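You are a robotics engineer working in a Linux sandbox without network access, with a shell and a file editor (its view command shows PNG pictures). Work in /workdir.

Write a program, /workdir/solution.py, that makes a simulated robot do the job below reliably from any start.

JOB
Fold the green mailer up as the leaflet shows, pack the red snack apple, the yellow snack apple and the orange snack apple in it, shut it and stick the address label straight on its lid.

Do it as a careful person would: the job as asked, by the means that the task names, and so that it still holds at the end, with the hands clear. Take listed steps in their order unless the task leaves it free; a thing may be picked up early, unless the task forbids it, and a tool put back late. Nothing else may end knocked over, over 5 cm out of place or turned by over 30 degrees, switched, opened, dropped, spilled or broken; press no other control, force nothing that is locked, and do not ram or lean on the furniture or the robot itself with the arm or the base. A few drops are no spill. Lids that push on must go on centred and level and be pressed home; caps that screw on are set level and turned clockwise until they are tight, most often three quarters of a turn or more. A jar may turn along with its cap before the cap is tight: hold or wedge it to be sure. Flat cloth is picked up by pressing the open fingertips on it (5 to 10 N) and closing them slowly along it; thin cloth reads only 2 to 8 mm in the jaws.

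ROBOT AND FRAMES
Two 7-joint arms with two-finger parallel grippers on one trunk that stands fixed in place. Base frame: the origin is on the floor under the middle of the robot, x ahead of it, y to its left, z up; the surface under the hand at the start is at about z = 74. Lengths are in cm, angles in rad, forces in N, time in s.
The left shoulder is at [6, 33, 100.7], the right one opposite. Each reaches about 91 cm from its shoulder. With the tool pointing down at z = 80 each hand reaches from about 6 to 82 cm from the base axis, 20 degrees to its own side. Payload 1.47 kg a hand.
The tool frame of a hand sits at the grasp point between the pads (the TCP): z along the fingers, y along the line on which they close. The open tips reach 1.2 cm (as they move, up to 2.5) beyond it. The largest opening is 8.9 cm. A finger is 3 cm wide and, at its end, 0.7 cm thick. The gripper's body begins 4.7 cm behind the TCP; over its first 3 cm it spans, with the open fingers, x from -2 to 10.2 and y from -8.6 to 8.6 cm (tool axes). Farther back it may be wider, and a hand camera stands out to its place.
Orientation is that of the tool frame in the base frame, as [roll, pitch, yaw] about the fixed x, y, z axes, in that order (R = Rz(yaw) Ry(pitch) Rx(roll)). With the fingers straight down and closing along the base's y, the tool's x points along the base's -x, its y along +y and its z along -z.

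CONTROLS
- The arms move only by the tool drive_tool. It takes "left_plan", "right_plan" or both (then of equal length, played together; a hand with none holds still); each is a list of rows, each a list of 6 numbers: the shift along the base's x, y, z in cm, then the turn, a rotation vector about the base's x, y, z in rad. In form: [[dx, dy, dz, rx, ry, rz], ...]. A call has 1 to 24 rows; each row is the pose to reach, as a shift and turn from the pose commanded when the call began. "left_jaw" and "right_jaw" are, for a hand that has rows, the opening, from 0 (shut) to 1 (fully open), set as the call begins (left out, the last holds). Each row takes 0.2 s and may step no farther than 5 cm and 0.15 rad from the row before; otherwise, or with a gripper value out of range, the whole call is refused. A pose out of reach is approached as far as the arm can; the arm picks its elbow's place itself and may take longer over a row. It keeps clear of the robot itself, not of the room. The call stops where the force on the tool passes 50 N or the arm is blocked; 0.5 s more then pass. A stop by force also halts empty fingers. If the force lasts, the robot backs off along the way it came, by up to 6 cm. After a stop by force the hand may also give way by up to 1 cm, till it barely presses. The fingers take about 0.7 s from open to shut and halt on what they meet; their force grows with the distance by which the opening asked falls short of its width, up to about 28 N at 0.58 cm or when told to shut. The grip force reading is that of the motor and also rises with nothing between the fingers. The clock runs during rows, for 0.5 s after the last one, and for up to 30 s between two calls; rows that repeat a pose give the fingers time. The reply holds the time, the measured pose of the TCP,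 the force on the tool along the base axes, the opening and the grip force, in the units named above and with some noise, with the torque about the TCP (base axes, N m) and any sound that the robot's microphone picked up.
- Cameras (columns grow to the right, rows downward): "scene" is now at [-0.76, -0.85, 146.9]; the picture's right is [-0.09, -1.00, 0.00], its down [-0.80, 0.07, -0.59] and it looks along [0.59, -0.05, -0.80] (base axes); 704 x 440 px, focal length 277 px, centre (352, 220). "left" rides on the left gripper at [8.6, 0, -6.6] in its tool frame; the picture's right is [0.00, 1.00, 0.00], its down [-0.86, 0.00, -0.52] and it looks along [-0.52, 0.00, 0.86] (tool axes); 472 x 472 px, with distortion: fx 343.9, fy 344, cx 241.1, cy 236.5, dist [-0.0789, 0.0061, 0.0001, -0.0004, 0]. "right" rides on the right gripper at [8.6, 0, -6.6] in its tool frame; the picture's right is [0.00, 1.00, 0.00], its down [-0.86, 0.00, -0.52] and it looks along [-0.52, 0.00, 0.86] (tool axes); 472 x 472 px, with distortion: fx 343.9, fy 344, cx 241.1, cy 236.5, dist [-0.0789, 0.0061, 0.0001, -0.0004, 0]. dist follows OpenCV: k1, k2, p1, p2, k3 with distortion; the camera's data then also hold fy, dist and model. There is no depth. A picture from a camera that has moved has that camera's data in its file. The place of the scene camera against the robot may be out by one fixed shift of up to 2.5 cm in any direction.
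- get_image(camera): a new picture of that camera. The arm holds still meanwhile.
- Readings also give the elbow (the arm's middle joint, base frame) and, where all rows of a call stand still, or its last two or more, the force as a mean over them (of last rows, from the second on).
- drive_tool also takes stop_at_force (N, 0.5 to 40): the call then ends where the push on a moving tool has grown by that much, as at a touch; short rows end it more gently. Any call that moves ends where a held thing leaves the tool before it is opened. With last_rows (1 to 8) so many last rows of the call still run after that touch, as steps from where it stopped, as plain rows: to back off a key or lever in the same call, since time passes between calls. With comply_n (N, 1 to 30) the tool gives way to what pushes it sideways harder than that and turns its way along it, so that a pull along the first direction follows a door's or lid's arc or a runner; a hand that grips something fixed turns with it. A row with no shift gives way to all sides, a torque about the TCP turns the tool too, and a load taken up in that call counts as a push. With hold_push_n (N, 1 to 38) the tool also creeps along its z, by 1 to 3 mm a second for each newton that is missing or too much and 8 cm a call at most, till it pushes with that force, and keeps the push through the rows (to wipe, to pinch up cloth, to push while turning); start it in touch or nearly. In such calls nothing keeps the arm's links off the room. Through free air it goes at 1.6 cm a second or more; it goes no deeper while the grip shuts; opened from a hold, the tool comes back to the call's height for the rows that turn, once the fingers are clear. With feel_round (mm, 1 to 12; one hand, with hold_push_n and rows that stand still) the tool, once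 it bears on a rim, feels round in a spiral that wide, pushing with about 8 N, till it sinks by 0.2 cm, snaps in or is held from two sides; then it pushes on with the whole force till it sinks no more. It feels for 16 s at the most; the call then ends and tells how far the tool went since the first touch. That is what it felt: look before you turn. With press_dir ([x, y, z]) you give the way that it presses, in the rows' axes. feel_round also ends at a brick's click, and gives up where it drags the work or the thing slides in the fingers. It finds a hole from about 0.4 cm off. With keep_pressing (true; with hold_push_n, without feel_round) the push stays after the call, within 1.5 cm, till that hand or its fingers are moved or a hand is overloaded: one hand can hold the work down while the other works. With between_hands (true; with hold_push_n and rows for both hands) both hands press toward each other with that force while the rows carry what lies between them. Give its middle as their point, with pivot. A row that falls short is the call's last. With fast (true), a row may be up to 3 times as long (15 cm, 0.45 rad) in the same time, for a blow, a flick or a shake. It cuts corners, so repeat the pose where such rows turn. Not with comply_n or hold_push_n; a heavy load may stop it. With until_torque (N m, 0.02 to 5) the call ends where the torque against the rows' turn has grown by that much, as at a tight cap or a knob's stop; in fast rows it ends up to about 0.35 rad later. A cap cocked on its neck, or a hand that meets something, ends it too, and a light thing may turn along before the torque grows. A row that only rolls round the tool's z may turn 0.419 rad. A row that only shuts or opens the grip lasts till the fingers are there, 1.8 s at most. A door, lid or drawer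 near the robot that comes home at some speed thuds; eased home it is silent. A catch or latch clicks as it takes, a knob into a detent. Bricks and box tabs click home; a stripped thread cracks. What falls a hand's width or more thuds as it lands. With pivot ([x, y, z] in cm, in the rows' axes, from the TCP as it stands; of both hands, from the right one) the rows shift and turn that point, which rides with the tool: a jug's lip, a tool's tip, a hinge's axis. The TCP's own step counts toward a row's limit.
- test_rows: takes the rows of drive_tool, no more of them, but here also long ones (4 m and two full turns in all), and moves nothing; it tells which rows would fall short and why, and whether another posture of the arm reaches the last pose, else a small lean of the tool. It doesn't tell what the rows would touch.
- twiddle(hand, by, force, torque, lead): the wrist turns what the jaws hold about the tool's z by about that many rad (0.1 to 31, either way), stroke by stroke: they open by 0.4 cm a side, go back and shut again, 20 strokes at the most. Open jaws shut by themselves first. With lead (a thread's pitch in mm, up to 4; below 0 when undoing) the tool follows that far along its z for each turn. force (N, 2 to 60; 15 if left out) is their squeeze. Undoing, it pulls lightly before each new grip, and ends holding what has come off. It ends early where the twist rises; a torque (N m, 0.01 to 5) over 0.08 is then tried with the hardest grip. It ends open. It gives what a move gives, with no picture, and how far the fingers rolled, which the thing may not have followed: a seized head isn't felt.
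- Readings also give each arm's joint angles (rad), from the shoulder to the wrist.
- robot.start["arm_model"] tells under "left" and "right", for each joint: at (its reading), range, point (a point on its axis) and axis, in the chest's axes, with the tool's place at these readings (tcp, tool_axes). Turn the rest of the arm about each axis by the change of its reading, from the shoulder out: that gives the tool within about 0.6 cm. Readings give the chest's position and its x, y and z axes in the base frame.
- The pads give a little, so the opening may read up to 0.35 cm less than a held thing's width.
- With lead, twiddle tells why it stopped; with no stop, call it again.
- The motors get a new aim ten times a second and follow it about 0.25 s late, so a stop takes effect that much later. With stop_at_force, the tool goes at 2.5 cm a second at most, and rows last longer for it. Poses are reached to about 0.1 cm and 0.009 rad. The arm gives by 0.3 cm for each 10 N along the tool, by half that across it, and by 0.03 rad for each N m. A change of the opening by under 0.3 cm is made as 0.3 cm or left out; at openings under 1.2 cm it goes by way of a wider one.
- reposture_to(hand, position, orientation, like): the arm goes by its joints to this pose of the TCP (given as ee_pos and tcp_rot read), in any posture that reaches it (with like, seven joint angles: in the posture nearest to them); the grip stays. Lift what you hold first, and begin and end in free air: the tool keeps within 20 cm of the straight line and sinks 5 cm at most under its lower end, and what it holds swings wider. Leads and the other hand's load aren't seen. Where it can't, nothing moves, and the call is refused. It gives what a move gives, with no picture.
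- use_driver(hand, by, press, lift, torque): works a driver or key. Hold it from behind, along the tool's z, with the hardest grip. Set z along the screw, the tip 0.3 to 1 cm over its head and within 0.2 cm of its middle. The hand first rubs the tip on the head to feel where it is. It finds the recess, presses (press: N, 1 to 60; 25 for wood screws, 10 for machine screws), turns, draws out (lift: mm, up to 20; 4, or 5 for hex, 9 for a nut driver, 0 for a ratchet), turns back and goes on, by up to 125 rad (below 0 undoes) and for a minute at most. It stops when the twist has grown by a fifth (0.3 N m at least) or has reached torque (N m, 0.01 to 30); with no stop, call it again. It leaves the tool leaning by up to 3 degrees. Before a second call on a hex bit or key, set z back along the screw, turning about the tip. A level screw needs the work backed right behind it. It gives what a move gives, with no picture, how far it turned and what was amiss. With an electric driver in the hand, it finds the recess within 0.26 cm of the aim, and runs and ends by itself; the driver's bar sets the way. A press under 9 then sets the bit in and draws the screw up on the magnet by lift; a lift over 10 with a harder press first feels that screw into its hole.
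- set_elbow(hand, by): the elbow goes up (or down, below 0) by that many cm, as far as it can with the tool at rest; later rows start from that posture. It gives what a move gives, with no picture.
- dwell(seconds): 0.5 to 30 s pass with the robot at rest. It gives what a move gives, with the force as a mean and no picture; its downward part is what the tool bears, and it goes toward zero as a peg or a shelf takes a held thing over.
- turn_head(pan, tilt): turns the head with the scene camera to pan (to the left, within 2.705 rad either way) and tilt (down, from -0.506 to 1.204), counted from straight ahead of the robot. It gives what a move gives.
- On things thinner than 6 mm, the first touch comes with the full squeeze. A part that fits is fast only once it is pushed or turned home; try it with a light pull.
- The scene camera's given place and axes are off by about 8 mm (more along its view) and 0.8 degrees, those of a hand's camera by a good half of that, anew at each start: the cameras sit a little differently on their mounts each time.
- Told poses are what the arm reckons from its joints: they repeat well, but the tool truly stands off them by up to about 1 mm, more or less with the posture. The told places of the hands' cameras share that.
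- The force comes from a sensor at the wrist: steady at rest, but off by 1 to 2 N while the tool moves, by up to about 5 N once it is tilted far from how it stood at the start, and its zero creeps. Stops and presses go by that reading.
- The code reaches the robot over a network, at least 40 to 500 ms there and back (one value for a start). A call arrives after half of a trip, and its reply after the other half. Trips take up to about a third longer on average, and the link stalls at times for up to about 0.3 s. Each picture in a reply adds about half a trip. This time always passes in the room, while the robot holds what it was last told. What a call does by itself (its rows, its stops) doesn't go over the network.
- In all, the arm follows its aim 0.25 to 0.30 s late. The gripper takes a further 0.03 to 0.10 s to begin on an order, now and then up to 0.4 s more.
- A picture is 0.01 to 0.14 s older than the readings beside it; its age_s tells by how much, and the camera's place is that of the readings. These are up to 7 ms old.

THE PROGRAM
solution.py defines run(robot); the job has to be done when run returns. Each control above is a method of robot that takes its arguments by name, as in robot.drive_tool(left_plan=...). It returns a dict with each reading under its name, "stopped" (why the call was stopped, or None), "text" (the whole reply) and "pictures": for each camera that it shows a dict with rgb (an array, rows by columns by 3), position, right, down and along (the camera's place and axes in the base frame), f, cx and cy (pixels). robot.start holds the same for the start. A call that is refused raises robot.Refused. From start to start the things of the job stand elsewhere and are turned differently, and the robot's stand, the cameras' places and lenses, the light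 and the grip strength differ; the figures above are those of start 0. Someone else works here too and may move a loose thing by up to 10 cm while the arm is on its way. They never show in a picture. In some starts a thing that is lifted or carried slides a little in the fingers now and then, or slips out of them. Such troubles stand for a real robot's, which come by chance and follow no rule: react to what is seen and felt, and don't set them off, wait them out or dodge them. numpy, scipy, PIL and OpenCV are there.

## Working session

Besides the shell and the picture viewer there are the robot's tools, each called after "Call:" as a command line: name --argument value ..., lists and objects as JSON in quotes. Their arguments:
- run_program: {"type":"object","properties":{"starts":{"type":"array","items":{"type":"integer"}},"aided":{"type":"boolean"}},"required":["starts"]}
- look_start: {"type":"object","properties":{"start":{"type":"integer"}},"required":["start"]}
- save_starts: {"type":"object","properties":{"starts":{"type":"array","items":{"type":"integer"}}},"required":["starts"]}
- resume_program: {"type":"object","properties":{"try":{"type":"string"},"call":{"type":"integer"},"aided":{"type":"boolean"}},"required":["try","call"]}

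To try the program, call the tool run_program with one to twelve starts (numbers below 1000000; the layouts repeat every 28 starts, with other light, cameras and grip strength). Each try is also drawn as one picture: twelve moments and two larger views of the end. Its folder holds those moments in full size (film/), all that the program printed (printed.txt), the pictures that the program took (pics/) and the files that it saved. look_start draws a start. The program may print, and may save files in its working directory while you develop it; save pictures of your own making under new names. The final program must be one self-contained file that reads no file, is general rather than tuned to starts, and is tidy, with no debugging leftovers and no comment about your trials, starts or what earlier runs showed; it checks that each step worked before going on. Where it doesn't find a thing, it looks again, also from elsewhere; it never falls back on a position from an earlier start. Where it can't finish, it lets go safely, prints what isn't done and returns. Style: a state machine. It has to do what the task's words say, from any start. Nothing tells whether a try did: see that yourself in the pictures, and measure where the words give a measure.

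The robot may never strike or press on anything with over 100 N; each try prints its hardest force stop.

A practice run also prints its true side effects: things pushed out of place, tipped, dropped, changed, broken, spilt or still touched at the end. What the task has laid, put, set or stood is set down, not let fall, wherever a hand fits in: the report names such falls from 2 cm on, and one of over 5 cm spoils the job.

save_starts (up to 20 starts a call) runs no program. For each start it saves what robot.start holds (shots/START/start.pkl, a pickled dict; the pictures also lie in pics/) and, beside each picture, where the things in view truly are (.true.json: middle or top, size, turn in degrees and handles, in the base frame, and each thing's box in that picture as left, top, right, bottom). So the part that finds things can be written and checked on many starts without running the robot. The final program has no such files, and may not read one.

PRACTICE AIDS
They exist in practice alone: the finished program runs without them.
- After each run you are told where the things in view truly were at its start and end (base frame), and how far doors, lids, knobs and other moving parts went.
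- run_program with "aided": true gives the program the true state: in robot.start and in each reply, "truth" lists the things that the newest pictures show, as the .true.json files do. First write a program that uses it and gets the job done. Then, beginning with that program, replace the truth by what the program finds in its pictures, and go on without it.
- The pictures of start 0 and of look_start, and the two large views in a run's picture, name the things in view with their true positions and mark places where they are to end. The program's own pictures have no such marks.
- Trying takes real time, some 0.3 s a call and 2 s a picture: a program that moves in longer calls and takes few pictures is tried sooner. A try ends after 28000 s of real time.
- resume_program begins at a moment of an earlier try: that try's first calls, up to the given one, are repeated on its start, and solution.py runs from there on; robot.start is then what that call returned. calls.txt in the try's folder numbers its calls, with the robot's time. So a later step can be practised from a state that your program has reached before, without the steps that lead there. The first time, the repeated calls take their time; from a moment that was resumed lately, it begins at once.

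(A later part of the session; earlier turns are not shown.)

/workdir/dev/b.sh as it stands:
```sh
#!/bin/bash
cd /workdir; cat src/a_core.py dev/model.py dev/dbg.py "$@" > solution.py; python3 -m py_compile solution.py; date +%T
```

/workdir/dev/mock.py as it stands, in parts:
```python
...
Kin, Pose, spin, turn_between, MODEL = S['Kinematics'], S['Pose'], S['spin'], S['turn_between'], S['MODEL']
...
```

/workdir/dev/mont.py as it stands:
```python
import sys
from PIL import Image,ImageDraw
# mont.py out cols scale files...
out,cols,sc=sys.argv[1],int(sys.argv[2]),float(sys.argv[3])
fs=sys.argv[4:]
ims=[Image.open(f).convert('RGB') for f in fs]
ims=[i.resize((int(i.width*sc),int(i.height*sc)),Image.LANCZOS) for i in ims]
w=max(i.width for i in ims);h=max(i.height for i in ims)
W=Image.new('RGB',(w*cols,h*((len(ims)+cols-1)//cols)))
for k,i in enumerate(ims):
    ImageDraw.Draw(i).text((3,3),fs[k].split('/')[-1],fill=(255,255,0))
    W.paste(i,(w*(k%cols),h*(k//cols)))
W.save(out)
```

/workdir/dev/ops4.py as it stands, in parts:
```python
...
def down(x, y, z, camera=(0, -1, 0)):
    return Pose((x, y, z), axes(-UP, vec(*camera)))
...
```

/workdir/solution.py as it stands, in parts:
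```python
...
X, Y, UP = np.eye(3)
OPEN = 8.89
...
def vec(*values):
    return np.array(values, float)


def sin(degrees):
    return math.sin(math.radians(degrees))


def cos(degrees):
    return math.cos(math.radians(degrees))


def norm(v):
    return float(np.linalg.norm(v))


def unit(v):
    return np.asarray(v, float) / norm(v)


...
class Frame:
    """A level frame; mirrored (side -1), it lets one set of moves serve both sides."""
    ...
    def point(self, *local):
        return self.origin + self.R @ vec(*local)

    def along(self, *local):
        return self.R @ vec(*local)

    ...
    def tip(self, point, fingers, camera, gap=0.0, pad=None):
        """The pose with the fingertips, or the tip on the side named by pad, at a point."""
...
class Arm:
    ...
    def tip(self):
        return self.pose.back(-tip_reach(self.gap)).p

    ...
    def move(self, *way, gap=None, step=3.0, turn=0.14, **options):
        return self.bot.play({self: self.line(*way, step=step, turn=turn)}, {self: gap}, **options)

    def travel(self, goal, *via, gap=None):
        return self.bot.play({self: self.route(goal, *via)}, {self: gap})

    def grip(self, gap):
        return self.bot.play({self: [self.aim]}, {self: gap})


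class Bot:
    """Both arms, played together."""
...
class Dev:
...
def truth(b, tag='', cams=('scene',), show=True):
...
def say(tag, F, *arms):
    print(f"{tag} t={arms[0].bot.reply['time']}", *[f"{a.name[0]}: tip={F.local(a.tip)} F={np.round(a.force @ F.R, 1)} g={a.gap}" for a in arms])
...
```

View /workdir/runs/041_start9/film.png

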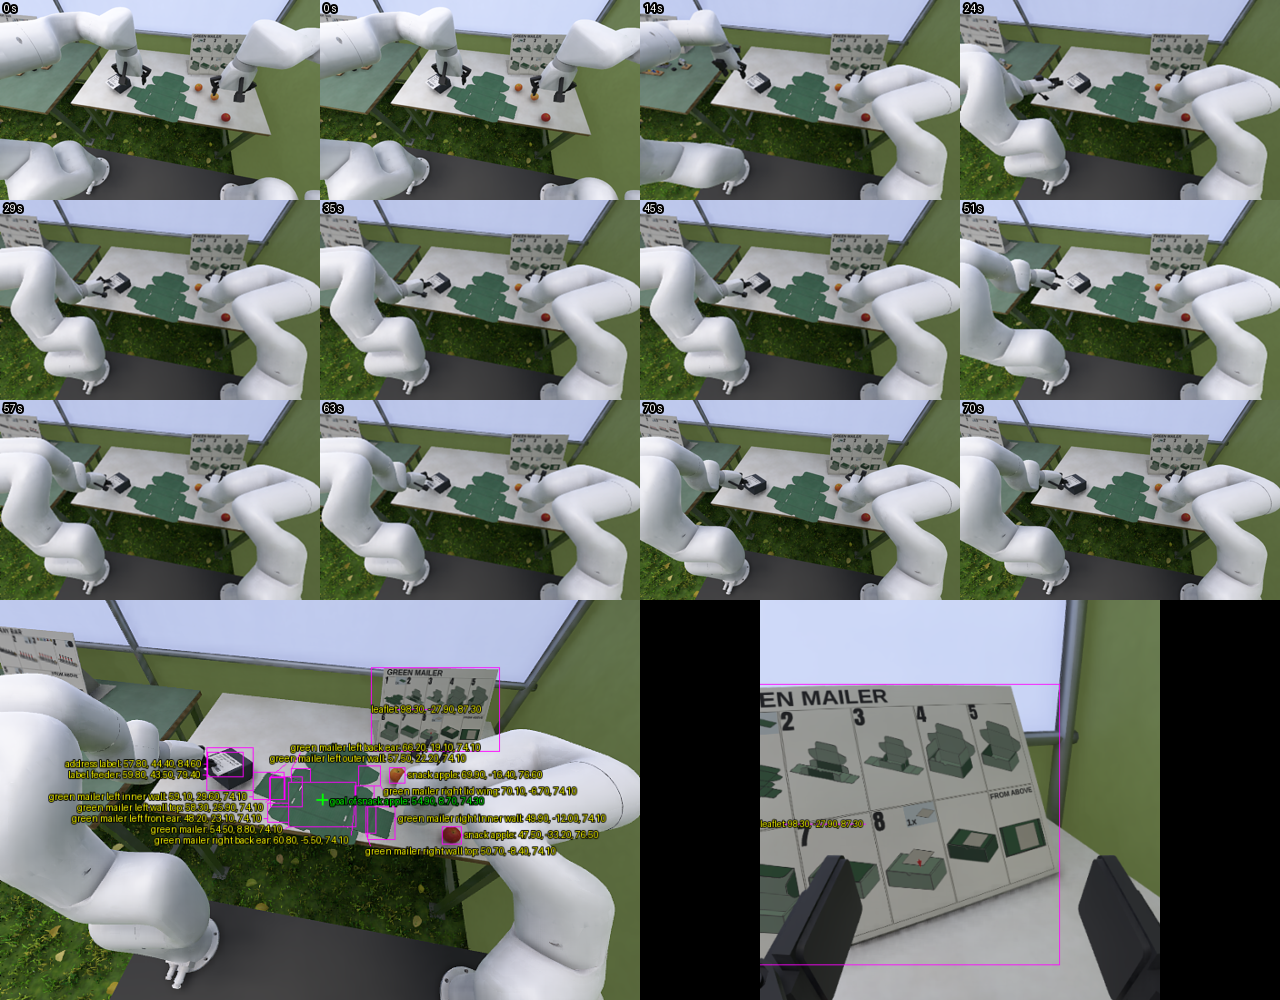

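```bash
cd /workdir; ls runs/040_start7/pics/*.png runs/039_start7/pics/*.png; cat runs/040_start7/printed.txt; sed -n '/^def run/,$p' runs/040_start7/solution.py;  python3 dev/mont.py dev/m.png 4 0.8 $(ls runs/040_start7/pics/*right.png | tail -8)
```

```text
runs/039_start7/pics/000_left.png
runs/039_start7/pics/000_right.png
runs/039_start7/pics/000_scene.png
runs/039_start7/pics/001_scene.png
runs/039_start7/pics/012_left.png
runs/039_start7/pics/013_right.png
runs/039_start7/pics/015_right.png
runs/039_start7/pics/017_right.png
runs/039_start7/pics/019_right.png
runs/039_start7/pics/022_right.png
runs/039_start7/pics/024_right.png
runs/039_start7/pics/026_right.png
runs/039_start7/pics/029_right.png
runs/040_start7/pics/000_left.png
runs/040_start7/pics/000_right.png
runs/040_start7/pics/000_scene.png
runs/040_start7/pics/001_scene.png
runs/040_start7/pics/010_left.png
runs/040_start7/pics/011_right.png
runs/040_start7/pics/014_right.png
runs/040_start7/pics/016_right.png
runs/040_start7/pics/018_right.png
runs/040_start7/pics/020_right.png
runs/040_start7/pics/023_right.png
runs/040_start7/pics/025_right.png
runs/040_start7/pics/027_right.png
runs/040_start7/pics/029_right.png
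runs/040_start7/pics/032_right.png
runs/040_start7/pics/034_right.png
runs/040_start7/pics/036_right.png
runs/040_start7/pics/039_right.png
ANG  (48.4, 3.6, 74.1, -105.0, 0) 
90 t=16.0 l: tip=[ 0.8  -3.9   8.73] F=[ 0.9 -0.9 -1. ] g=4.41
label t=17.4 l: tip=[ 0.89 -3.85  8.81] F=[1.7 0.1 1.1] g=0.03
peel t=19.2 l: tip=[ 0.86 -3.48  9.28] F=[2.3 0.3 0.8] g=0.03
(60.8, 35.1, 82.7, -94.0, 0)
peel t=20.8 l: tip=[ 0.88 -2.96  9.72] F=[ 2.5 -1.2  1.5] g=0.03
(60.8, 35.1, 82.9, -94.0, 0)
peel t=22.3 l: tip=[ 0.84 -2.37  9.96] F=[ 2.5 -0.6  1.2] g=0.03
(60.8, 35.1, 83.1, -94.0, 0)
peel t=23.8 l: tip=[ 0.85 -1.75 10.04] F=[1.6 0.2 0.9] g=0.03
(60.8, 35.0, 83.2, -94.0, 0)
peel t=25.1 l: tip=[ 0.84 -1.71 10.05] F=[ 1.3 -3.2 -2.8] g=0.03
(60.8, 35.0, 83.2, -94.0, 0)
peel t=26.4 l: tip=[ 0.84 -1.65 10.1 ] F=[ 1.1 -9.5 -3.2] g=0.03
(60.8, 35.0, 83.2, -94.0, 0)
peel t=27.9 l: tip=[ 0.84 -1.29 10.67] F=[  2.  -12.6  -2. ] g=0.09
(61.1, 35.0, 83.5, -94.0, 2)
peel t=29.7 l: tip=[ 0.84 -0.28 11.84] F=[  2.  -14.    1.5] g=0.09
(62.1, 34.9, 84.3, -94.0, 9)
peel t=31.6 l: tip=[ 0.83  1.22 13.23] F=[ 1.4 -9.6  0.5] g=0.09
(63.6, 34.8, 85.2, -94.0, 18)
peel t=33.7 l: tip=[ 0.84  3.2  14.68] F=[ 0.5 -2.1 -7.5] g=0.03
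(65.4, 34.7, 85.9, -94.0, 28)
peel t=35.9 l: tip=[ 0.91  5.27 16.31] F=[  0.6   1.  -19.9] g=0.03
(67.2, 34.5, 86.3, -94.0, 47)
peel t=38.0 l: tip=[ 0.84  7.3  18.64] F=[  0.8   0.5 -21.8] g=0.03
(68.8, 34.5, 88.2, -94.0, 58)
def run(robot):
    b = Bot(Dev(robot)); L, R = b.arms
    l = truth(b).get('L', (60.8, 35.2, 0, -94)); label = Frame(l[0], l[1], l[3])
    top = {60.8: 90, 61.0: 60, 61.7: 125}[l[0]]
    L.travel(down(40, 38, 102, (1, 0, 0)))
    R.travel(look(label.point(30, -5, 19), label.point(0, -2, 12), UP), vec(50, -20, 105), gap=OPEN)
    g = label_grip(label, 30, reach=1.3)
    L.travel(g + label.along(-2, -6, 5), gap=4.4); L.move(g + label.along(0, -3, 1.2)); L.move(g, step=1); say(top, label, L); L.grip(0); say('label', label, L); truth(b, 'grip', ('left', 'right'), False)
    way = [label_grip(label, a, reach=1.3) for a in (45, 60, 75, 90, 108, 125) if a <= top]
    way += [way[-1] + z * label.along(0, 1 - cos(top), sin(top)) for z in (0.2, 0.5, 1, 2, 3.3, 5, 7, 9)]
    for p in way:
        L.move(p, step=0.6); say('peel', label, L); print(truth(b, '', ('right',), False).get('L'))
        if norm(L.force) > 22: break
```

View /workdir/dev/m.png

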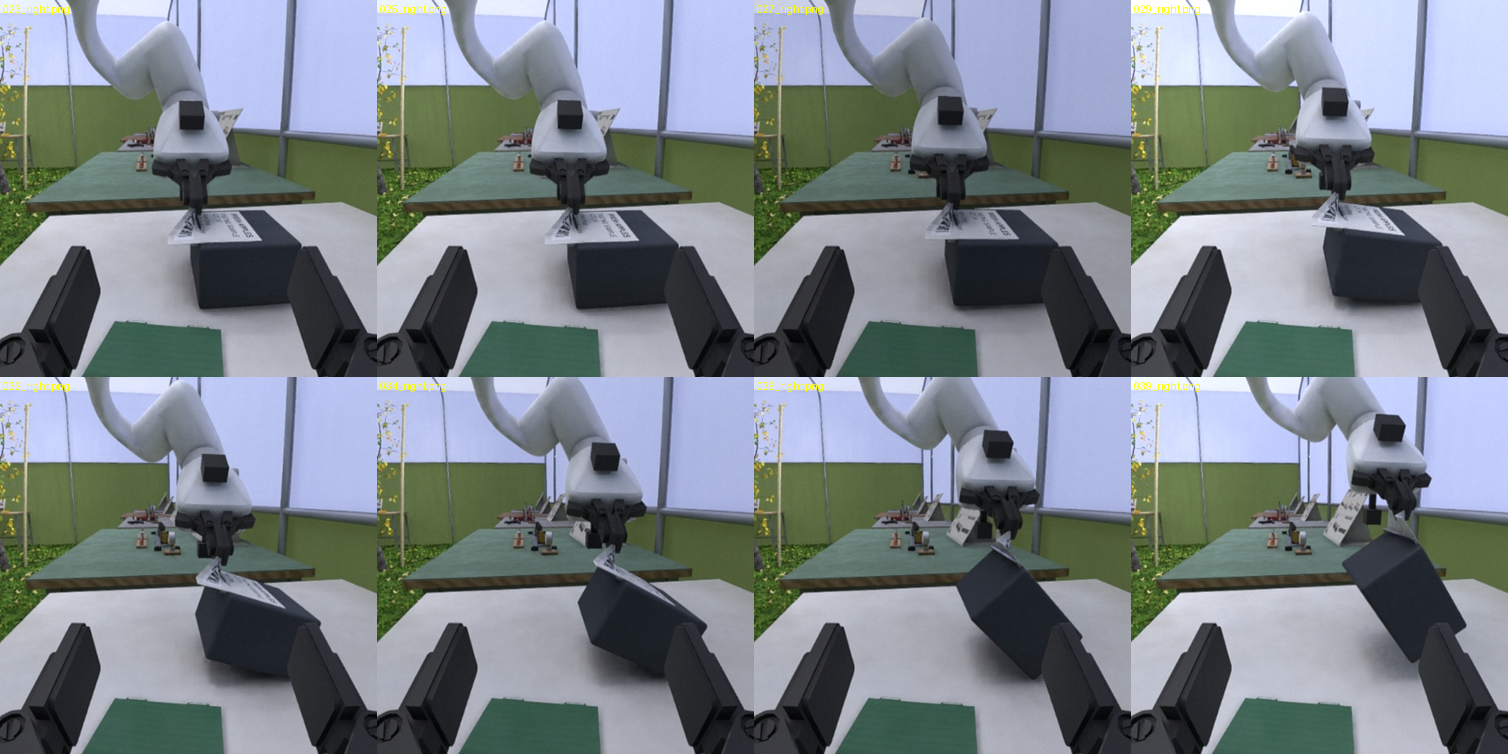

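```bash
cd /workdir; python3 -c "
from PIL import Image
fs=['011','014','018','023','029','032','034','036']
W=Image.new('RGB',(4*400,2*400))
for k,f in enumerate(fs):
    i=Image.open(f'runs/040_start7/pics/{f}_right.png').convert('RGB')
    c={'032':(285,250),'034':(300,240),'036':(315,220),'029':(260,265)}.get(f,(250,275))
    W.paste(i.crop((c[0]-55,c[1]-55,c[0]+55,c[1]+55)).resize((400,400),Image.BICUBIC),(400*(k%4),400*(k//4)))
W.save('dev/m.png')"
```

```text
(no output)
```

View /workdir/dev/m.png

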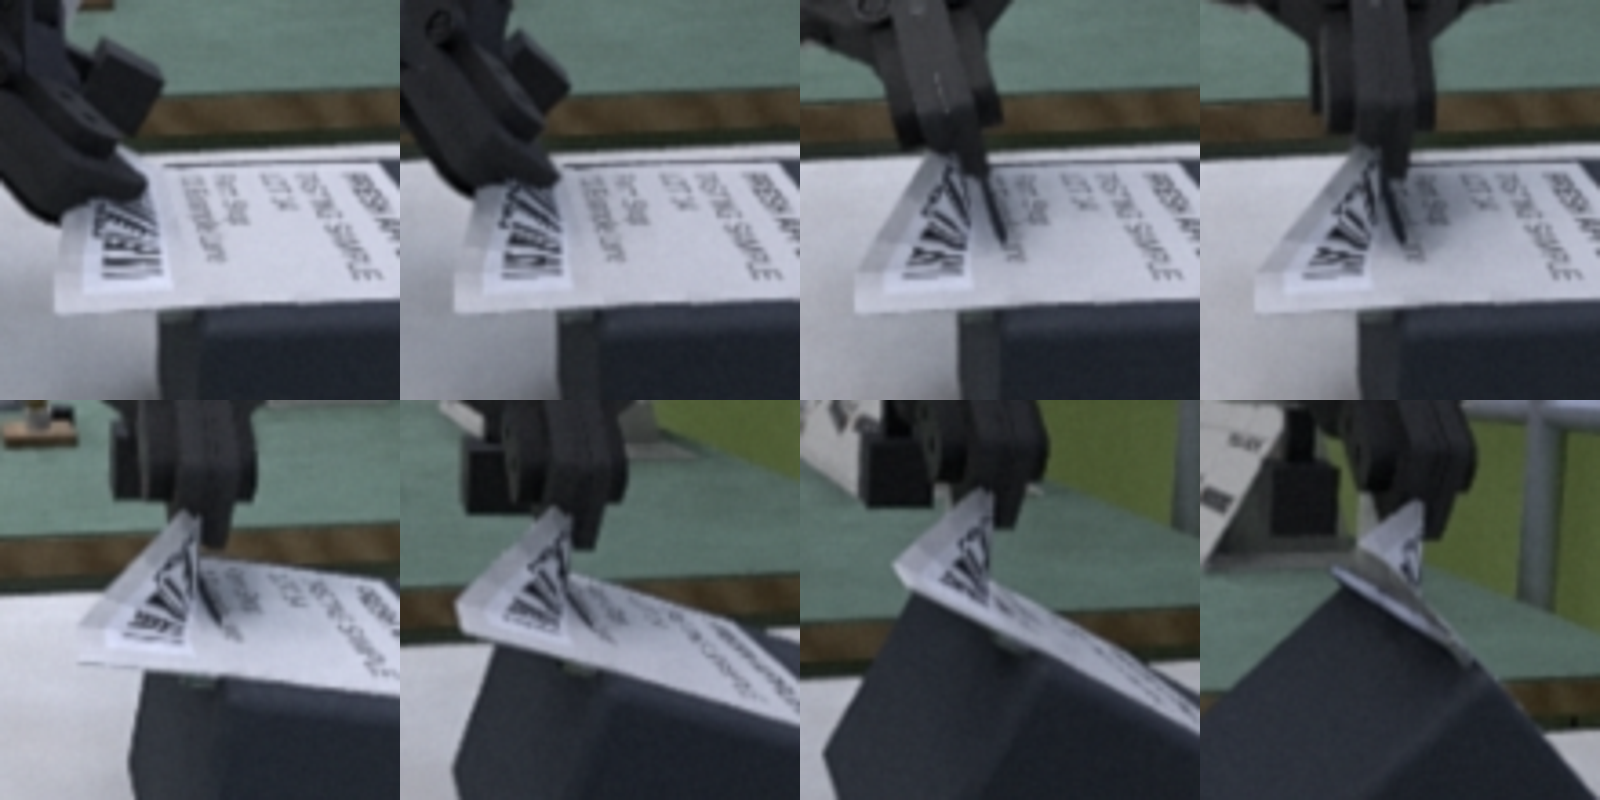

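```bash
cd /workdir
cat > dev/lab.py <<'E'
def look(p, at, up=UP):
    a = unit(vec(*at) - vec(*p)); r = unit(np.cross(a, up)); d = np.cross(a, r)
    R = np.column_stack([r, d, a]) @ np.array([[0, 1, 0], [-0.856, 0, -0.517], [-0.517, 0, 0.856]])
    return Pose(vec(*p) - R @ vec(8.6, 0, -6.6), R)
def label_grip(F, bend, az, reach, x=0, cam=1):
    d = vec(0, cos(bend), -sin(bend)); f, c = X * sin(az) + d * cos(az), X * cos(az) - d * sin(az)
    return F.tip(vec(x, -1.7, 7.5) - reach * d + 1.5 * abs(sin(az)) * -d, f, cam * c)
E
sed -n '/^def label_grip/,/^def run/p' runs/040_start7/solution.py
cat > dev/r.py <<'E'
def run(robot):
    b = Bot(Dev(robot)); L, R = b.arms
    l = truth(b).get('L', (60.8, 35.2, 0, -94)); label = Frame(l[0], l[1], l[3])
    x, d = {60.8: (-2.7, (0, 0, 1)), 61.0: (-2.7, (0.6, 0.4, 1)), 61.7: (-0.9, (0, 0, 1))}[l[0]]
    L.travel(down(40, 38, 102, (1, 0, 0)))
    R.travel(look(label.point(24, -14, 19), label.point(0, -2, 11), UP), vec(50, -20, 105), gap=OPEN)
    g = label_grip(label, 30, 55, 1.3, x, -1)
    L.travel(g + label.along(-2, -6, 5), gap=4.4); L.move(g + label.along(0, -3, 1.2)); L.move(g, step=1); say(x, label, L); L.grip(0); say('label', label, L); truth(b, 'grip', ('left', 'right'), False)
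    for z in (0.3, 0.6, 1.0, 1.5, 2.2, 3, 4.5, 6, 9, 12):
        L.move(g + z * label.along(*unit(d)), step=0.5); say('peel', label, L); print(truth(b, '', ('right',), False).get('L'))
        if norm(L.force) > 20: break
E
dev/b.sh dev/ops4.py dev/lab.py dev/r.py; cat dev/mock.py | head -60
```

```text
def label_grip(F, bend, az=55, reach=0.9):
    d = vec(0, cos(bend), -sin(bend)); f, c = X * sin(az) + d * cos(az), X * cos(az) - d * sin(az)
    return F.tip(vec(0, -1.7, 7.5) - reach * d + 1.5 * c, f, -c)
def run(robot):
12:28:56
# kinematic mock: python3 dev/mock.py RUN CALL  (start state from a run's call) runs solution.py
import sys, json, re, math, numpy as np, runpy
from scipy.spatial.transform import Rotation
S = runpy.run_path('solution.py')
Kin, Pose, spin, turn_between, MODEL = S['Kinematics'], S['Pose'], S['spin'], S['turn_between'], S['MODEL']
class Mock:
    class Refused(Exception): pass
    def __init__(s, poses):
        s.K = {h: Kin(MODEL[h], np.array([0, 0, 100.7])) for h in MODEL}; s.P = dict(poses); s.t = 0; s.gap = {'left': 0, 'right': 0}
        s.q = {h: s.K[h].posture(s.P[h]) for h in MODEL}; s.start = s.rep(); s.n = 0; s.log = []
    def rep(s):
        d = {'time': round(s.t, 1), 'stopped': None, 'text': '', 'chest position': [0, 0, 100.7], 'truth': []}
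        for h in s.P:
            d.update({h + '_ee_pos': s.P[h].p, h + '_tcp_rot': Rotation.from_matrix(s.P[h].R).as_euler('xyz'), h + '_wrist_force': [0, 0, 13], h + '_moment': [0, 0, 0],
                      h + '_finger_gap': max(s.gap[h], 0.3), h + '_joint angles': s.q[h].copy()})
        return d
    def dwell(s, seconds): return s.rep()
    def get_image(s, camera): return {'text': '', 'truth': [], 'pictures': {}}
    def drive_tool(s, **kw):
        s.n += 1; out = []; P0 = dict(s.P); st = {h: [] for h in s.P}; near = 99
        n = max(len(kw.get(h + '_plan', [])) for h in s.P)
        for i in range(n):
            for h in s.P:
                if h + '_plan' not in kw: continue
                r = np.array(kw[h + '_plan'][i]); p = Pose(P0[h].p + r[:3], spin(r[3:]) @ P0[h].R)
                assert np.linalg.norm(p.p - s.P[h].p) <= 5.0001 and np.linalg.norm(turn_between(s.P[h].R, p.R)) <= .15001, ('row too long', s.n, i)
                s.P[h] = p; s.q[h], e = s.K[h].refine(p, s.q[h], 5); st[h].append(np.r_[s.q[h], e])
                if h + '_jaw' in kw: s.gap[h] = kw[h + '_jaw'] * 8.89
            pts = {}
            for h in s.P:
                c = s.K[h].chain(s.q[h])[1]; P = s.P[h]
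                pts[h] = np.array([P.back(d).p for d in (8, 12, 16, 20, 25)] + [c[4], (c[4] + c[3]) / 2, P.back(8).p + 6 * P.R[:, 0]])
            near = min(near, np.linalg.norm(pts['left'][:, None] - pts['right'], axis=-1).min())
        s.t += .2 * n + .6
        for h, a in st.items():
            if not a: continue
            a = np.array(a); warn = '!' * int(a[:, 5].min() < .2 or np.abs(a[:, 6]).max() > 2.95 or a[:, 7].max() > .02 or np.abs(a[:, 4]).max() > 2.5 or near < 14)
            if warn or VERB: out.append(f'{warn}{h[0]} J3 {np.abs(a[:,2]).max():.1f} J4 {a[:,3].max():.1f} J5[{a[:,4].min():.1f},{a[:,4].max():.1f}] J6[{a[:,5].min():.2f},{a[:,5].max():.1f}] J7[{a[:,6].min():.1f},{a[:,6].max():.1f}] e={a[:,7].max():.3f}')
        if out:
            import traceback
            where = [f'{f.name}:{f.lineno}' for f in traceback.extract_stack() if f.filename.endswith('solution.py') and f.name not in ('play', 'move', 'travel', 'call', 'grip')][-1]
            print(f'   #{s.n} {where} n={n} near={near:.0f}', *out)
        return s.rep()
VERB = '-v' in sys.argv
if __name__ == '__main__':
    ax = S['axes']
    m = Mock({'left': Pose([40, 22, 98], ax((0, 0, -1), (0, 1, 0))), 'right': Pose([41, -5, 82], ax((0, 0, -1), (0, -1, 0)))})
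    S['run'](m); print('time', m.t, 'calls', m.n)
```

Call:
run_program --starts '[7,23,27]' --aided true

```text
start 7: the program ran to its end; ended at 36 s after 29 calls; force stops 0; side effects: apple label is still touched; picture: runs/042_start7/film.png
truly, at the start (base frame, cm): green mailer middle [48.4, 3.6, 74.1], turned -105.0 degrees; snack apple middle [48.2, -34.5, 76.5], turned -3.0 degrees; green mailer inside top [48.8, 3.5, 74.3], turned -105.0 degrees; snack apple middle [62.7, -37.9, 76.6], turned -105.0 degrees; snack apple middle [61.9, -20.2, 76.6], turned -143.0 degrees; address label middle [60.8, 35.2, 81.5], turned -94.0 degrees; green mailer front wall middle [39.4, 6.0, 74.1], turned to 0.0 degrees (shut 90.0, open 0.0); green mailer left front ear middle [42.8, 18.2, 74.1], turned to -0.0 degrees (shut 90.0, open 0.0); green mailer left outer wall middle [52.0, 16.9, 74.1], turned to -0.0 degrees (shut 90.0, open 0.0); green mailer back wall middle [57.4, 1.1, 74.1], turned to -0.0 degrees (shut 90.0, open 0.0); green mailer left wall top middle [53.0, 20.5, 74.1], turned to 0.0 degrees (shut 90.0, open 0.0); green mailer left back ear middle [60.6, 13.3, 74.1], turned to 0.0 degrees (shut 90.0, open 0.0); green mailer right inner wall middle [42.8, -17.0, 74.1], turned to 0.0 degrees (shut 90.0, open 0.0); green mailer right front ear middle [36.2, -6.2, 74.1], turned to -0.0 degrees (shut 90.0, open 0.0); green mailer left inner wall middle [54.0, 24.1, 74.1], turned to 0.0 degrees (shut 90.0, open 0.0); green mailer right outer wall middle [44.8, -9.7, 74.1], turned to -0.0 degrees (shut 90.0, open 0.0)
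truly, at the end (base frame, cm): green mailer middle [48.4, 3.6, 74.1], turned -105.0 degrees; snack apple middle [48.2, -34.5, 76.5], turned -3.0 degrees; green mailer inside top [48.8, 3.5, 74.3], turned -105.0 degrees; address label middle [59.7, 35.4, 91.9], turned -100.0 degrees; green mailer left outer wall middle [52.0, 16.9, 74.1], turned to -0.0 degrees (shut 90.0, open 0.0); green mailer left wall top middle [53.0, 20.5, 74.1], turned to 0.0 degrees (shut 90.0, open 0.0); green mailer left inner wall middle [54.0, 24.1, 74.1], turned to 0.0 degrees (shut 90.0, open 0.0); green mailer left front ear middle [42.8, 18.2, 74.1], turned to -0.0 degrees (shut 90.0, open 0.0); green mailer left back ear middle [60.6, 13.3, 74.1], turned to 0.0 degrees (shut 90.0, open 0.0); label feeder middle [63.9, 34.9, 77.7], turned -94.0 degrees; green mailer front wall middle [39.4, 6.0, 74.1], turned to 0.0 degrees (shut 90.0, open 0.0); green mailer back wall middle [57.4, 1.1, 74.1], turned to -0.0 degrees (shut 90.0, open 0.0); green mailer left lid wing middle [69.4, 10.0, 74.1], turned to 0.0 degrees (shut 90.0, open 0.0); green mailer lid middle [66.3, -1.3, 74.1], turned to -0.0 degrees (shut 90.0, open 0.0); green mailer right front ear middle [36.2, -6.2, 74.1], turned to -0.0 degrees (shut 90.0, open 0.0); green mailer right outer wall middle [44.8, -9.7, 74.1], turned to -0.0 degrees (shut 90.0, open 0.0)
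truly, parts that move: green mailer front wall turns from 90 (shut) to 0 (open) degrees: 0 at the start, 0 to 0 on the way, 0 at the end; green mailer left front ear turns from 90 (shut) to 0 (open) degrees: -0 at the start, -0 to -0 on the way, -0 at the end; green mailer left outer wall turns from 90 (shut) to 0 (open) degrees: -0 at the start, -0 to -0 on the way, -0 at the end; green mailer back wall turns from 90 (shut) to 0 (open) degrees: -0 at the start, -0 to -0 on the way, -0 at the end; green mailer left wall top turns from 90 (shut) to 0 (open) degrees: 0 at the start, 0 to 0 on the way, 0 at the end; green mailer left back ear turns from 90 (shut) to 0 (open) degrees: 0 at the start, 0 to 0 on the way, 0 at the end; green mailer right inner wall turns from 90 (shut) to 0 (open) degrees: 0 at the start, 0 to 0 on the way, 0 at the end; green mailer right front ear turns from 90 (shut) to 0 (open) degrees: -0 at the start, -0 to -0 on the way, -0 at the end
ANG  (48.4, 3.6, 74.1, -105.0, 0) 
-2.7 t=17.7 l: tip=[-2.71 -3.94  8.74] F=[ 1.3 -0.6 -1.2] g=4.41
label t=19.1 l: tip=[-2.65 -3.87  8.83] F=[1.4 0.6 1.2] g=0.03
peel t=20.8 l: tip=[-2.64 -3.85  8.86] F=[ 1.6  2.5 -3.2] g=0.03
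(60.8, 35.1, 82.3, -94.0, 0)
peel t=22.1 l: tip=[-2.65 -3.85  8.9 ] F=[ 2.1  4.8 -8.6] g=0.03
(60.8, 35.1, 82.4, -94.0, 0)
peel t=23.4 l: tip=[-2.58 -3.92  8.95] F=[  2.1   5.4 -14.2] g=0.09
(60.7, 35.1, 82.5, -94.0, 3)
peel t=24.8 l: tip=[-2.79 -3.91 10.22] F=[ 1.4 -0.6 -1.3] g=0.03
(60.7, 35.2, 83.1, -95.0, 14)
peel t=26.4 l: tip=[-2.7  -3.92 10.94] F=[ 1.5 -0.8 -0.8] g=0.03
(60.6, 35.2, 83.4, -95.0, 19)
peel t=27.9 l: tip=[-2.69 -3.88 11.75] F=[ 1.3 -0.7 -1. ] g=0.03
(60.5, 35.2, 83.8, -96.0, 26)
peel t=29.6 l: tip=[-2.71 -3.89 13.27] F=[ 1.  -0.7 -0.9] g=0.03
(60.1, 35.3, 84.8, -97.0, 40)
peel t=31.3 l: tip=[-2.71 -3.89 14.78] F=[ 1.2 -1.1 -1.1] g=0.03
(59.8, 35.4, 85.8, -100.0, 47)
peel t=33.7 l: tip=[-2.74 -3.86 17.79] F=[ 1.2 -0.8 -1. ] g=0.03
(59.8, 35.4, 88.9, -100.0, 47)
peel t=36.0 l: tip=[-2.73 -3.91 20.81] F=[ 1.4 -0.9 -0.7] g=0.03
(59.7, 35.4, 91.9, -100.0, 47)

start 23: the program crashed; ended at 11 s after 3 calls; force stops 0; side effects: none; picture: runs/042_start23/film.png
truly, at the start (base frame, cm): green mailer middle [51.6, 2.5, 74.1], turned -115.0 degrees; snack apple middle [39.2, -26.7, 76.5], turned 68.0 degrees; green mailer inside top [51.9, 2.3, 74.3], turned -115.0 degrees; snack apple middle [66.5, -38.1, 76.6], turned -177.0 degrees; snack apple middle [49.9, -41.9, 76.6], turned 176.0 degrees; address label middle [61.7, 35.0, 81.5], turned -88.0 degrees; green mailer front wall middle [43.1, 6.4, 74.1], turned to 0.0 degrees (shut 90.0, open 0.0); green mailer left front ear middle [48.5, 17.8, 74.1], turned to -0.0 degrees (shut 90.0, open 0.0); green mailer right front ear middle [37.9, -5.1, 74.1], turned to -0.0 degrees (shut 90.0, open 0.0); green mailer right inner wall middle [42.7, -16.9, 74.1], turned to 0.0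 degrees (shut 90.0, open 0.0); green mailer left outer wall middle [57.4, 15.0, 74.1], turned to -0.0 degrees (shut 90.0, open 0.0); green mailer right outer wall middle [45.8, -10.1, 74.1], turned to -0.0 degrees (shut 90.0, open 0.0); green mailer right wall top middle [44.2, -13.5, 74.1], turned to 0.0 degrees (shut 90.0, open 0.0); green mailer left wall top middle [58.9, 18.4, 74.1], turned to 0.0 degrees (shut 90.0, open 0.0); green mailer back wall middle [60.1, -1.4, 74.1], turned to -0.0 degrees (shut 90.0, open 0.0); green mailer left inner wall middle [60.5, 21.8, 74.1], turned to 0.0 degrees (shut 90.0, open 0.0)
truly, at the end (base frame, cm): green mailer middle [51.6, 2.5, 74.1], turned -115.0 degrees; snack apple middle [39.2, -26.7, 76.5], turned 68.0 degrees; green mailer inside top [51.9, 2.3, 74.3], turned -115.0 degrees; snack apple middle [66.5, -38.1, 76.6], turned -177.0 degrees; snack apple middle [49.9, -41.9, 76.6], turned 176.0 degrees; address label middle [61.7, 35.0, 81.5], turned -88.0 degrees; green mailer left front ear middle [48.5, 17.8, 74.1], turned to -0.0 degrees (shut 90.0, open 0.0); green mailer left outer wall middle [57.4, 15.0, 74.1], turned to -0.0 degrees (shut 90.0, open 0.0); green mailer left wall top middle [58.9, 18.4, 74.1], turned to 0.0 degrees (shut 90.0, open 0.0); green mailer left inner wall middle [60.5, 21.8, 74.1], turned to 0.0 degrees (shut 90.0, open 0.0); green mailer front wall middle [43.1, 6.4, 74.1], turned to 0.0 degrees (shut 90.0, open 0.0); green mailer left back ear middle [65.2, 10.1, 74.1], turned to 0.0 degrees (shut 90.0, open 0.0); green mailer back wall middle [60.1, -1.4, 74.1], turned to -0.0 degrees (shut 90.0, open 0.0); label feeder middle [65.0, 35.2, 77.7], turned -88.0 degrees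; green mailer left lid wing middle [73.4, 5.4, 74.1], turned to 0.0 degrees (shut 90.0, open 0.0); green mailer right front ear middle [37.9, -5.1, 74.1], turned to -0.0 degrees (shut 90.0, open 0.0)
truly, parts that move: green mailer front wall turns from 90 (shut) to 0 (open) degrees: 0 at the start, 0 to 0 on the way, 0 at the end; green mailer left front ear turns from 90 (shut) to 0 (open) degrees: -0 at the start, -0 to -0 on the way, -0 at the end; green mailer right front ear turns from 90 (shut) to 0 (open) degrees: -0 at the start, -0 to -0 on the way, -0 at the end; green mailer right inner wall turns from 90 (shut) to 0 (open) degrees: 0 at the start, 0 to 0 on the way, 0 at the end; green mailer left outer wall turns from 90 (shut) to 0 (open) degrees: -0 at the start, -0 to -0 on the way, -0 at the end; green mailer right outer wall turns from 90 (shut) to 0 (open) degrees: -0 at the start, -0 to -0 on the way, -0 at the end; green mailer right wall top turns from 90 (shut) to 0 (open) degrees: 0 at the start, 0 to 0 on the way, 0 at the end; green mailer left wall top turns from 90 (shut) to 0 (open) degrees: 0 at the start, 0 to 0 on the way, 0 at the end
ANG  (51.6, 2.5, 74.1, -115.0, 0) 
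  !! right hand out of reach, approached as far as the arm can: row 19 (row 19: joint 2, 7 at its end (1 is at the shoulder); short by 1.5 cm and 0.087 rad)
Traceback (most recent call last):
  File "solution.py", line 389, in run
    R.travel(look(label.point(24, -14, 19), label.point(0, -2, 11), UP), vec(50, -20, 105), gap=OPEN)
    ~~~~~~~~^^^^^^^^^^^^^^^^^^^^^^^^^^^^^^^^^^^^^^^^^^^^^^^^^^^^^^^^^^^^^^^^^^^^^^^^^^^^^^^^^^^^^^^^^
  File "solution.py", line 226, in travel
    return self.bot.play({self: self.route(goal, *via)}, {self: gap})
           ~~~~~~~~~~~~~^^^^^^^^^^^^^^^^^^^^^^^^^^^^^^^^^^^^^^^^^^^^^
  File "solution.py", line 264, in play
    raise Trouble(stopped or f'the {short[0]} arm fell short')
<run_path>.Trouble: the right arm fell short

start 27: the program ran to its end; ended at 34 s after 29 calls; force stops 0; side effects: apple label is still touched; picture: runs/042_start27/film.png
truly, at the start (base frame, cm): green mailer middle [55.3, -3.5, 74.1], turned -82.0 degrees; snack apple middle [44.8, -29.6, 76.5], turned -144.0 degrees; green mailer inside top [55.7, -3.4, 74.3], turned -82.0 degrees; snack apple middle [55.2, -37.3, 76.6], turned 132.0 degrees; snack apple middle [67.3, -28.5, 76.6], turned 68.0 degrees; address label middle [61.0, 36.3, 81.5], turned -95.0 degrees; green mailer left front ear middle [44.4, 7.7, 74.1], turned to -0.0 degrees (shut 90.0, open 0.0); green mailer right front ear middle [48.0, -17.3, 74.1], turned to -0.0 degrees (shut 90.0, open 0.0); green mailer left outer wall middle [53.3, 10.2, 74.1], turned to -0.0 degrees (shut 90.0, open 0.0); green mailer front wall middle [46.1, -4.8, 74.1], turned to 0.0 degrees (shut 90.0, open 0.0); green mailer left wall top middle [52.8, 13.9, 74.1], turned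 to 0.0 degrees (shut 90.0, open 0.0); green mailer left inner wall middle [52.2, 17.6, 74.1], turned to 0.0 degrees (shut 90.0, open 0.0); green mailer right wall top middle [57.8, -20.9, 74.1], turned to 0.0 degrees (shut 90.0, open 0.0); green mailer right inner wall middle [58.3, -24.6, 74.1], turned to 0.0 degrees (shut 90.0, open 0.0); green mailer right outer wall middle [57.3, -17.1, 74.1], turned to -0.0 degrees (shut 90.0, open 0.0); green mailer left back ear middle [62.6, 10.4, 74.1], turned to 0.0 degrees (shut 90.0, open 0.0)
truly, at the end (base frame, cm): green mailer middle [55.3, -3.5, 74.1], turned -82.0 degrees; snack apple middle [44.8, -29.6, 76.5], turned -144.0 degrees; green mailer inside top [55.7, -3.4, 74.3], turned -82.0 degrees; snack apple middle [55.2, -37.3, 76.6], turned 132.0 degrees; address label middle [63.3, 30.3, 89.5], turned -101.0 degrees; green mailer left inner wall middle [52.2, 17.6, 74.1], turned to 0.0 degrees (shut 90.0, open 0.0); green mailer left wall top middle [52.8, 13.9, 74.1], turned to 0.0 degrees (shut 90.0, open 0.0); label feeder middle [64.3, 36.0, 77.7], turned -95.0 degrees; green mailer left outer wall middle [53.3, 10.2, 74.1], turned to -0.0 degrees (shut 90.0, open 0.0); green mailer left front ear middle [44.4, 7.7, 74.1], turned to -0.0 degrees (shut 90.0, open 0.0); green mailer left back ear middle [62.6, 10.4, 74.1], turned to 0.0 degrees (shut 90.0, open 0.0); green mailer left lid wing middle [72.0, 10.8, 74.1], turned to 0.0 degrees (shut 90.0, open 0.0); green mailer front wall middle [46.1, -4.8, 74.1], turned to 0.0 degrees (shut 90.0, open 0.0); green mailer back wall middle [64.6, -2.1, 74.1], turned to -0.0 degrees (shut 90.0, open 0.0); green mailer lid middle [73.6, -0.8, 74.1], turned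 to -0.0 degrees (shut 90.0, open 0.0); green mailer right front ear middle [48.0, -17.3, 74.1], turned to -0.0 degrees (shut 90.0, open 0.0)
truly, parts that move: green mailer left front ear turns from 90 (shut) to 0 (open) degrees: -0 at the start, -0 to -0 on the way, -0 at the end; green mailer right front ear turns from 90 (shut) to 0 (open) degrees: -0 at the start, -0 to -0 on the way, -0 at the end; green mailer left outer wall turns from 90 (shut) to 0 (open) degrees: -0 at the start, -0 to -0 on the way, -0 at the end; green mailer front wall turns from 90 (shut) to 0 (open) degrees: 0 at the start, 0 to 0 on the way, 0 at the end; green mailer left wall top turns from 90 (shut) to 0 (open) degrees: 0 at the start, 0 to 0 on the way, 0 at the end; green mailer left inner wall turns from 90 (shut) to 0 (open) degrees: 0 at the start, 0 to 0 on the way, 0 at the end; green mailer right wall top turns from 90 (shut) to 0 (open) degrees: 0 at the start, 0 to 0 on the way, 0 at the end; green mailer right inner wall turns from 90 (shut) to 0 (open) degrees: 0 at the start, 0 to 0 on the way, 0 at the end
ANG  (55.3, -3.5, 74.1, -82.0, 0) 
-2.7 t=17.3 l: tip=[-2.7  -3.93  8.75] F=[ 0.1  0.2 -0.4] g=4.43
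label t=19.1 l: tip=[-2.66 -3.83  8.81] F=[0.1 1.4 1.3] g=0.03
peel t=20.4 l: tip=[-2.65 -3.83  8.86] F=[-1.1  2.8 -2.9] g=0.03
(61.0, 36.3, 82.4, -95.0, 0)
peel t=21.5 l: tip=[-2.62 -3.8   8.89] F=[-2.2  1.3 -6.7] g=0.03
(61.0, 36.2, 82.4, -95.0, 0)
peel t=22.6 l: tip=[-2.4  -3.67  9.55] F=[ 0.4  1.2 -1. ] g=0.03
(61.2, 35.5, 82.7, -96.0, 9)
peel t=23.7 l: tip=[-1.95 -3.46  9.97] F=[ 0.2  0.  -0.3] g=0.03
(61.3, 35.5, 82.9, -96.0, 12)
peel t=25.0 l: tip=[-1.55 -3.14 10.53] F=[ 0.1  0.1 -0.3] g=0.03
(61.5, 35.1, 83.2, -96.0, 16)
peel t=26.3 l: tip=[-1.17 -2.87 11.19] F=[ 0.1  0.  -0.3] g=0.03
(61.6, 34.7, 83.5, -97.0, 22)
peel t=27.9 l: tip=[-0.51 -2.46 12.41] F=[ 0.4  0.  -0.3] g=0.03
(61.7, 34.0, 84.1, -98.0, 32)
peel t=29.5 l: tip=[ 0.27 -1.97 13.63] F=[ 0.3 -0.1  0.1] g=0.03
(61.8, 33.3, 84.9, -100.0, 43)
peel t=31.6 l: tip=[ 1.73 -1.   16.06] F=[-0.   0.1 -0.2] g=0.03
(62.5, 31.8, 87.2, -101.0, 47)
peel t=33.7 l: tip=[ 3.22 -0.01 18.47] F=[ 0.2 -0.1 -0.2] g=0.03
(63.3, 30.3, 89.5, -101.0, 47)
```

```bash
cd /workdir; python3 -c "
from PIL import Image
import glob
fs=sorted(glob.glob('runs/042_start7/pics/*right.png'))
fs=[fs[i] for i in (2,5,7,9,10,11)]+sorted(glob.glob('runs/042_start27/pics/*right.png'))[-2:]
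W=Image.new('RGB',(4*400,2*400))
for k,f in enumerate(fs):
    i=Image.open(f).convert('RGB')
    W.paste(i.crop((140,100,360,320)).resize((400,400),Image.BICUBIC),(400*(k%4),400*(k//4)))
W.save('dev/m.png')"
```

```text
(no output)
```

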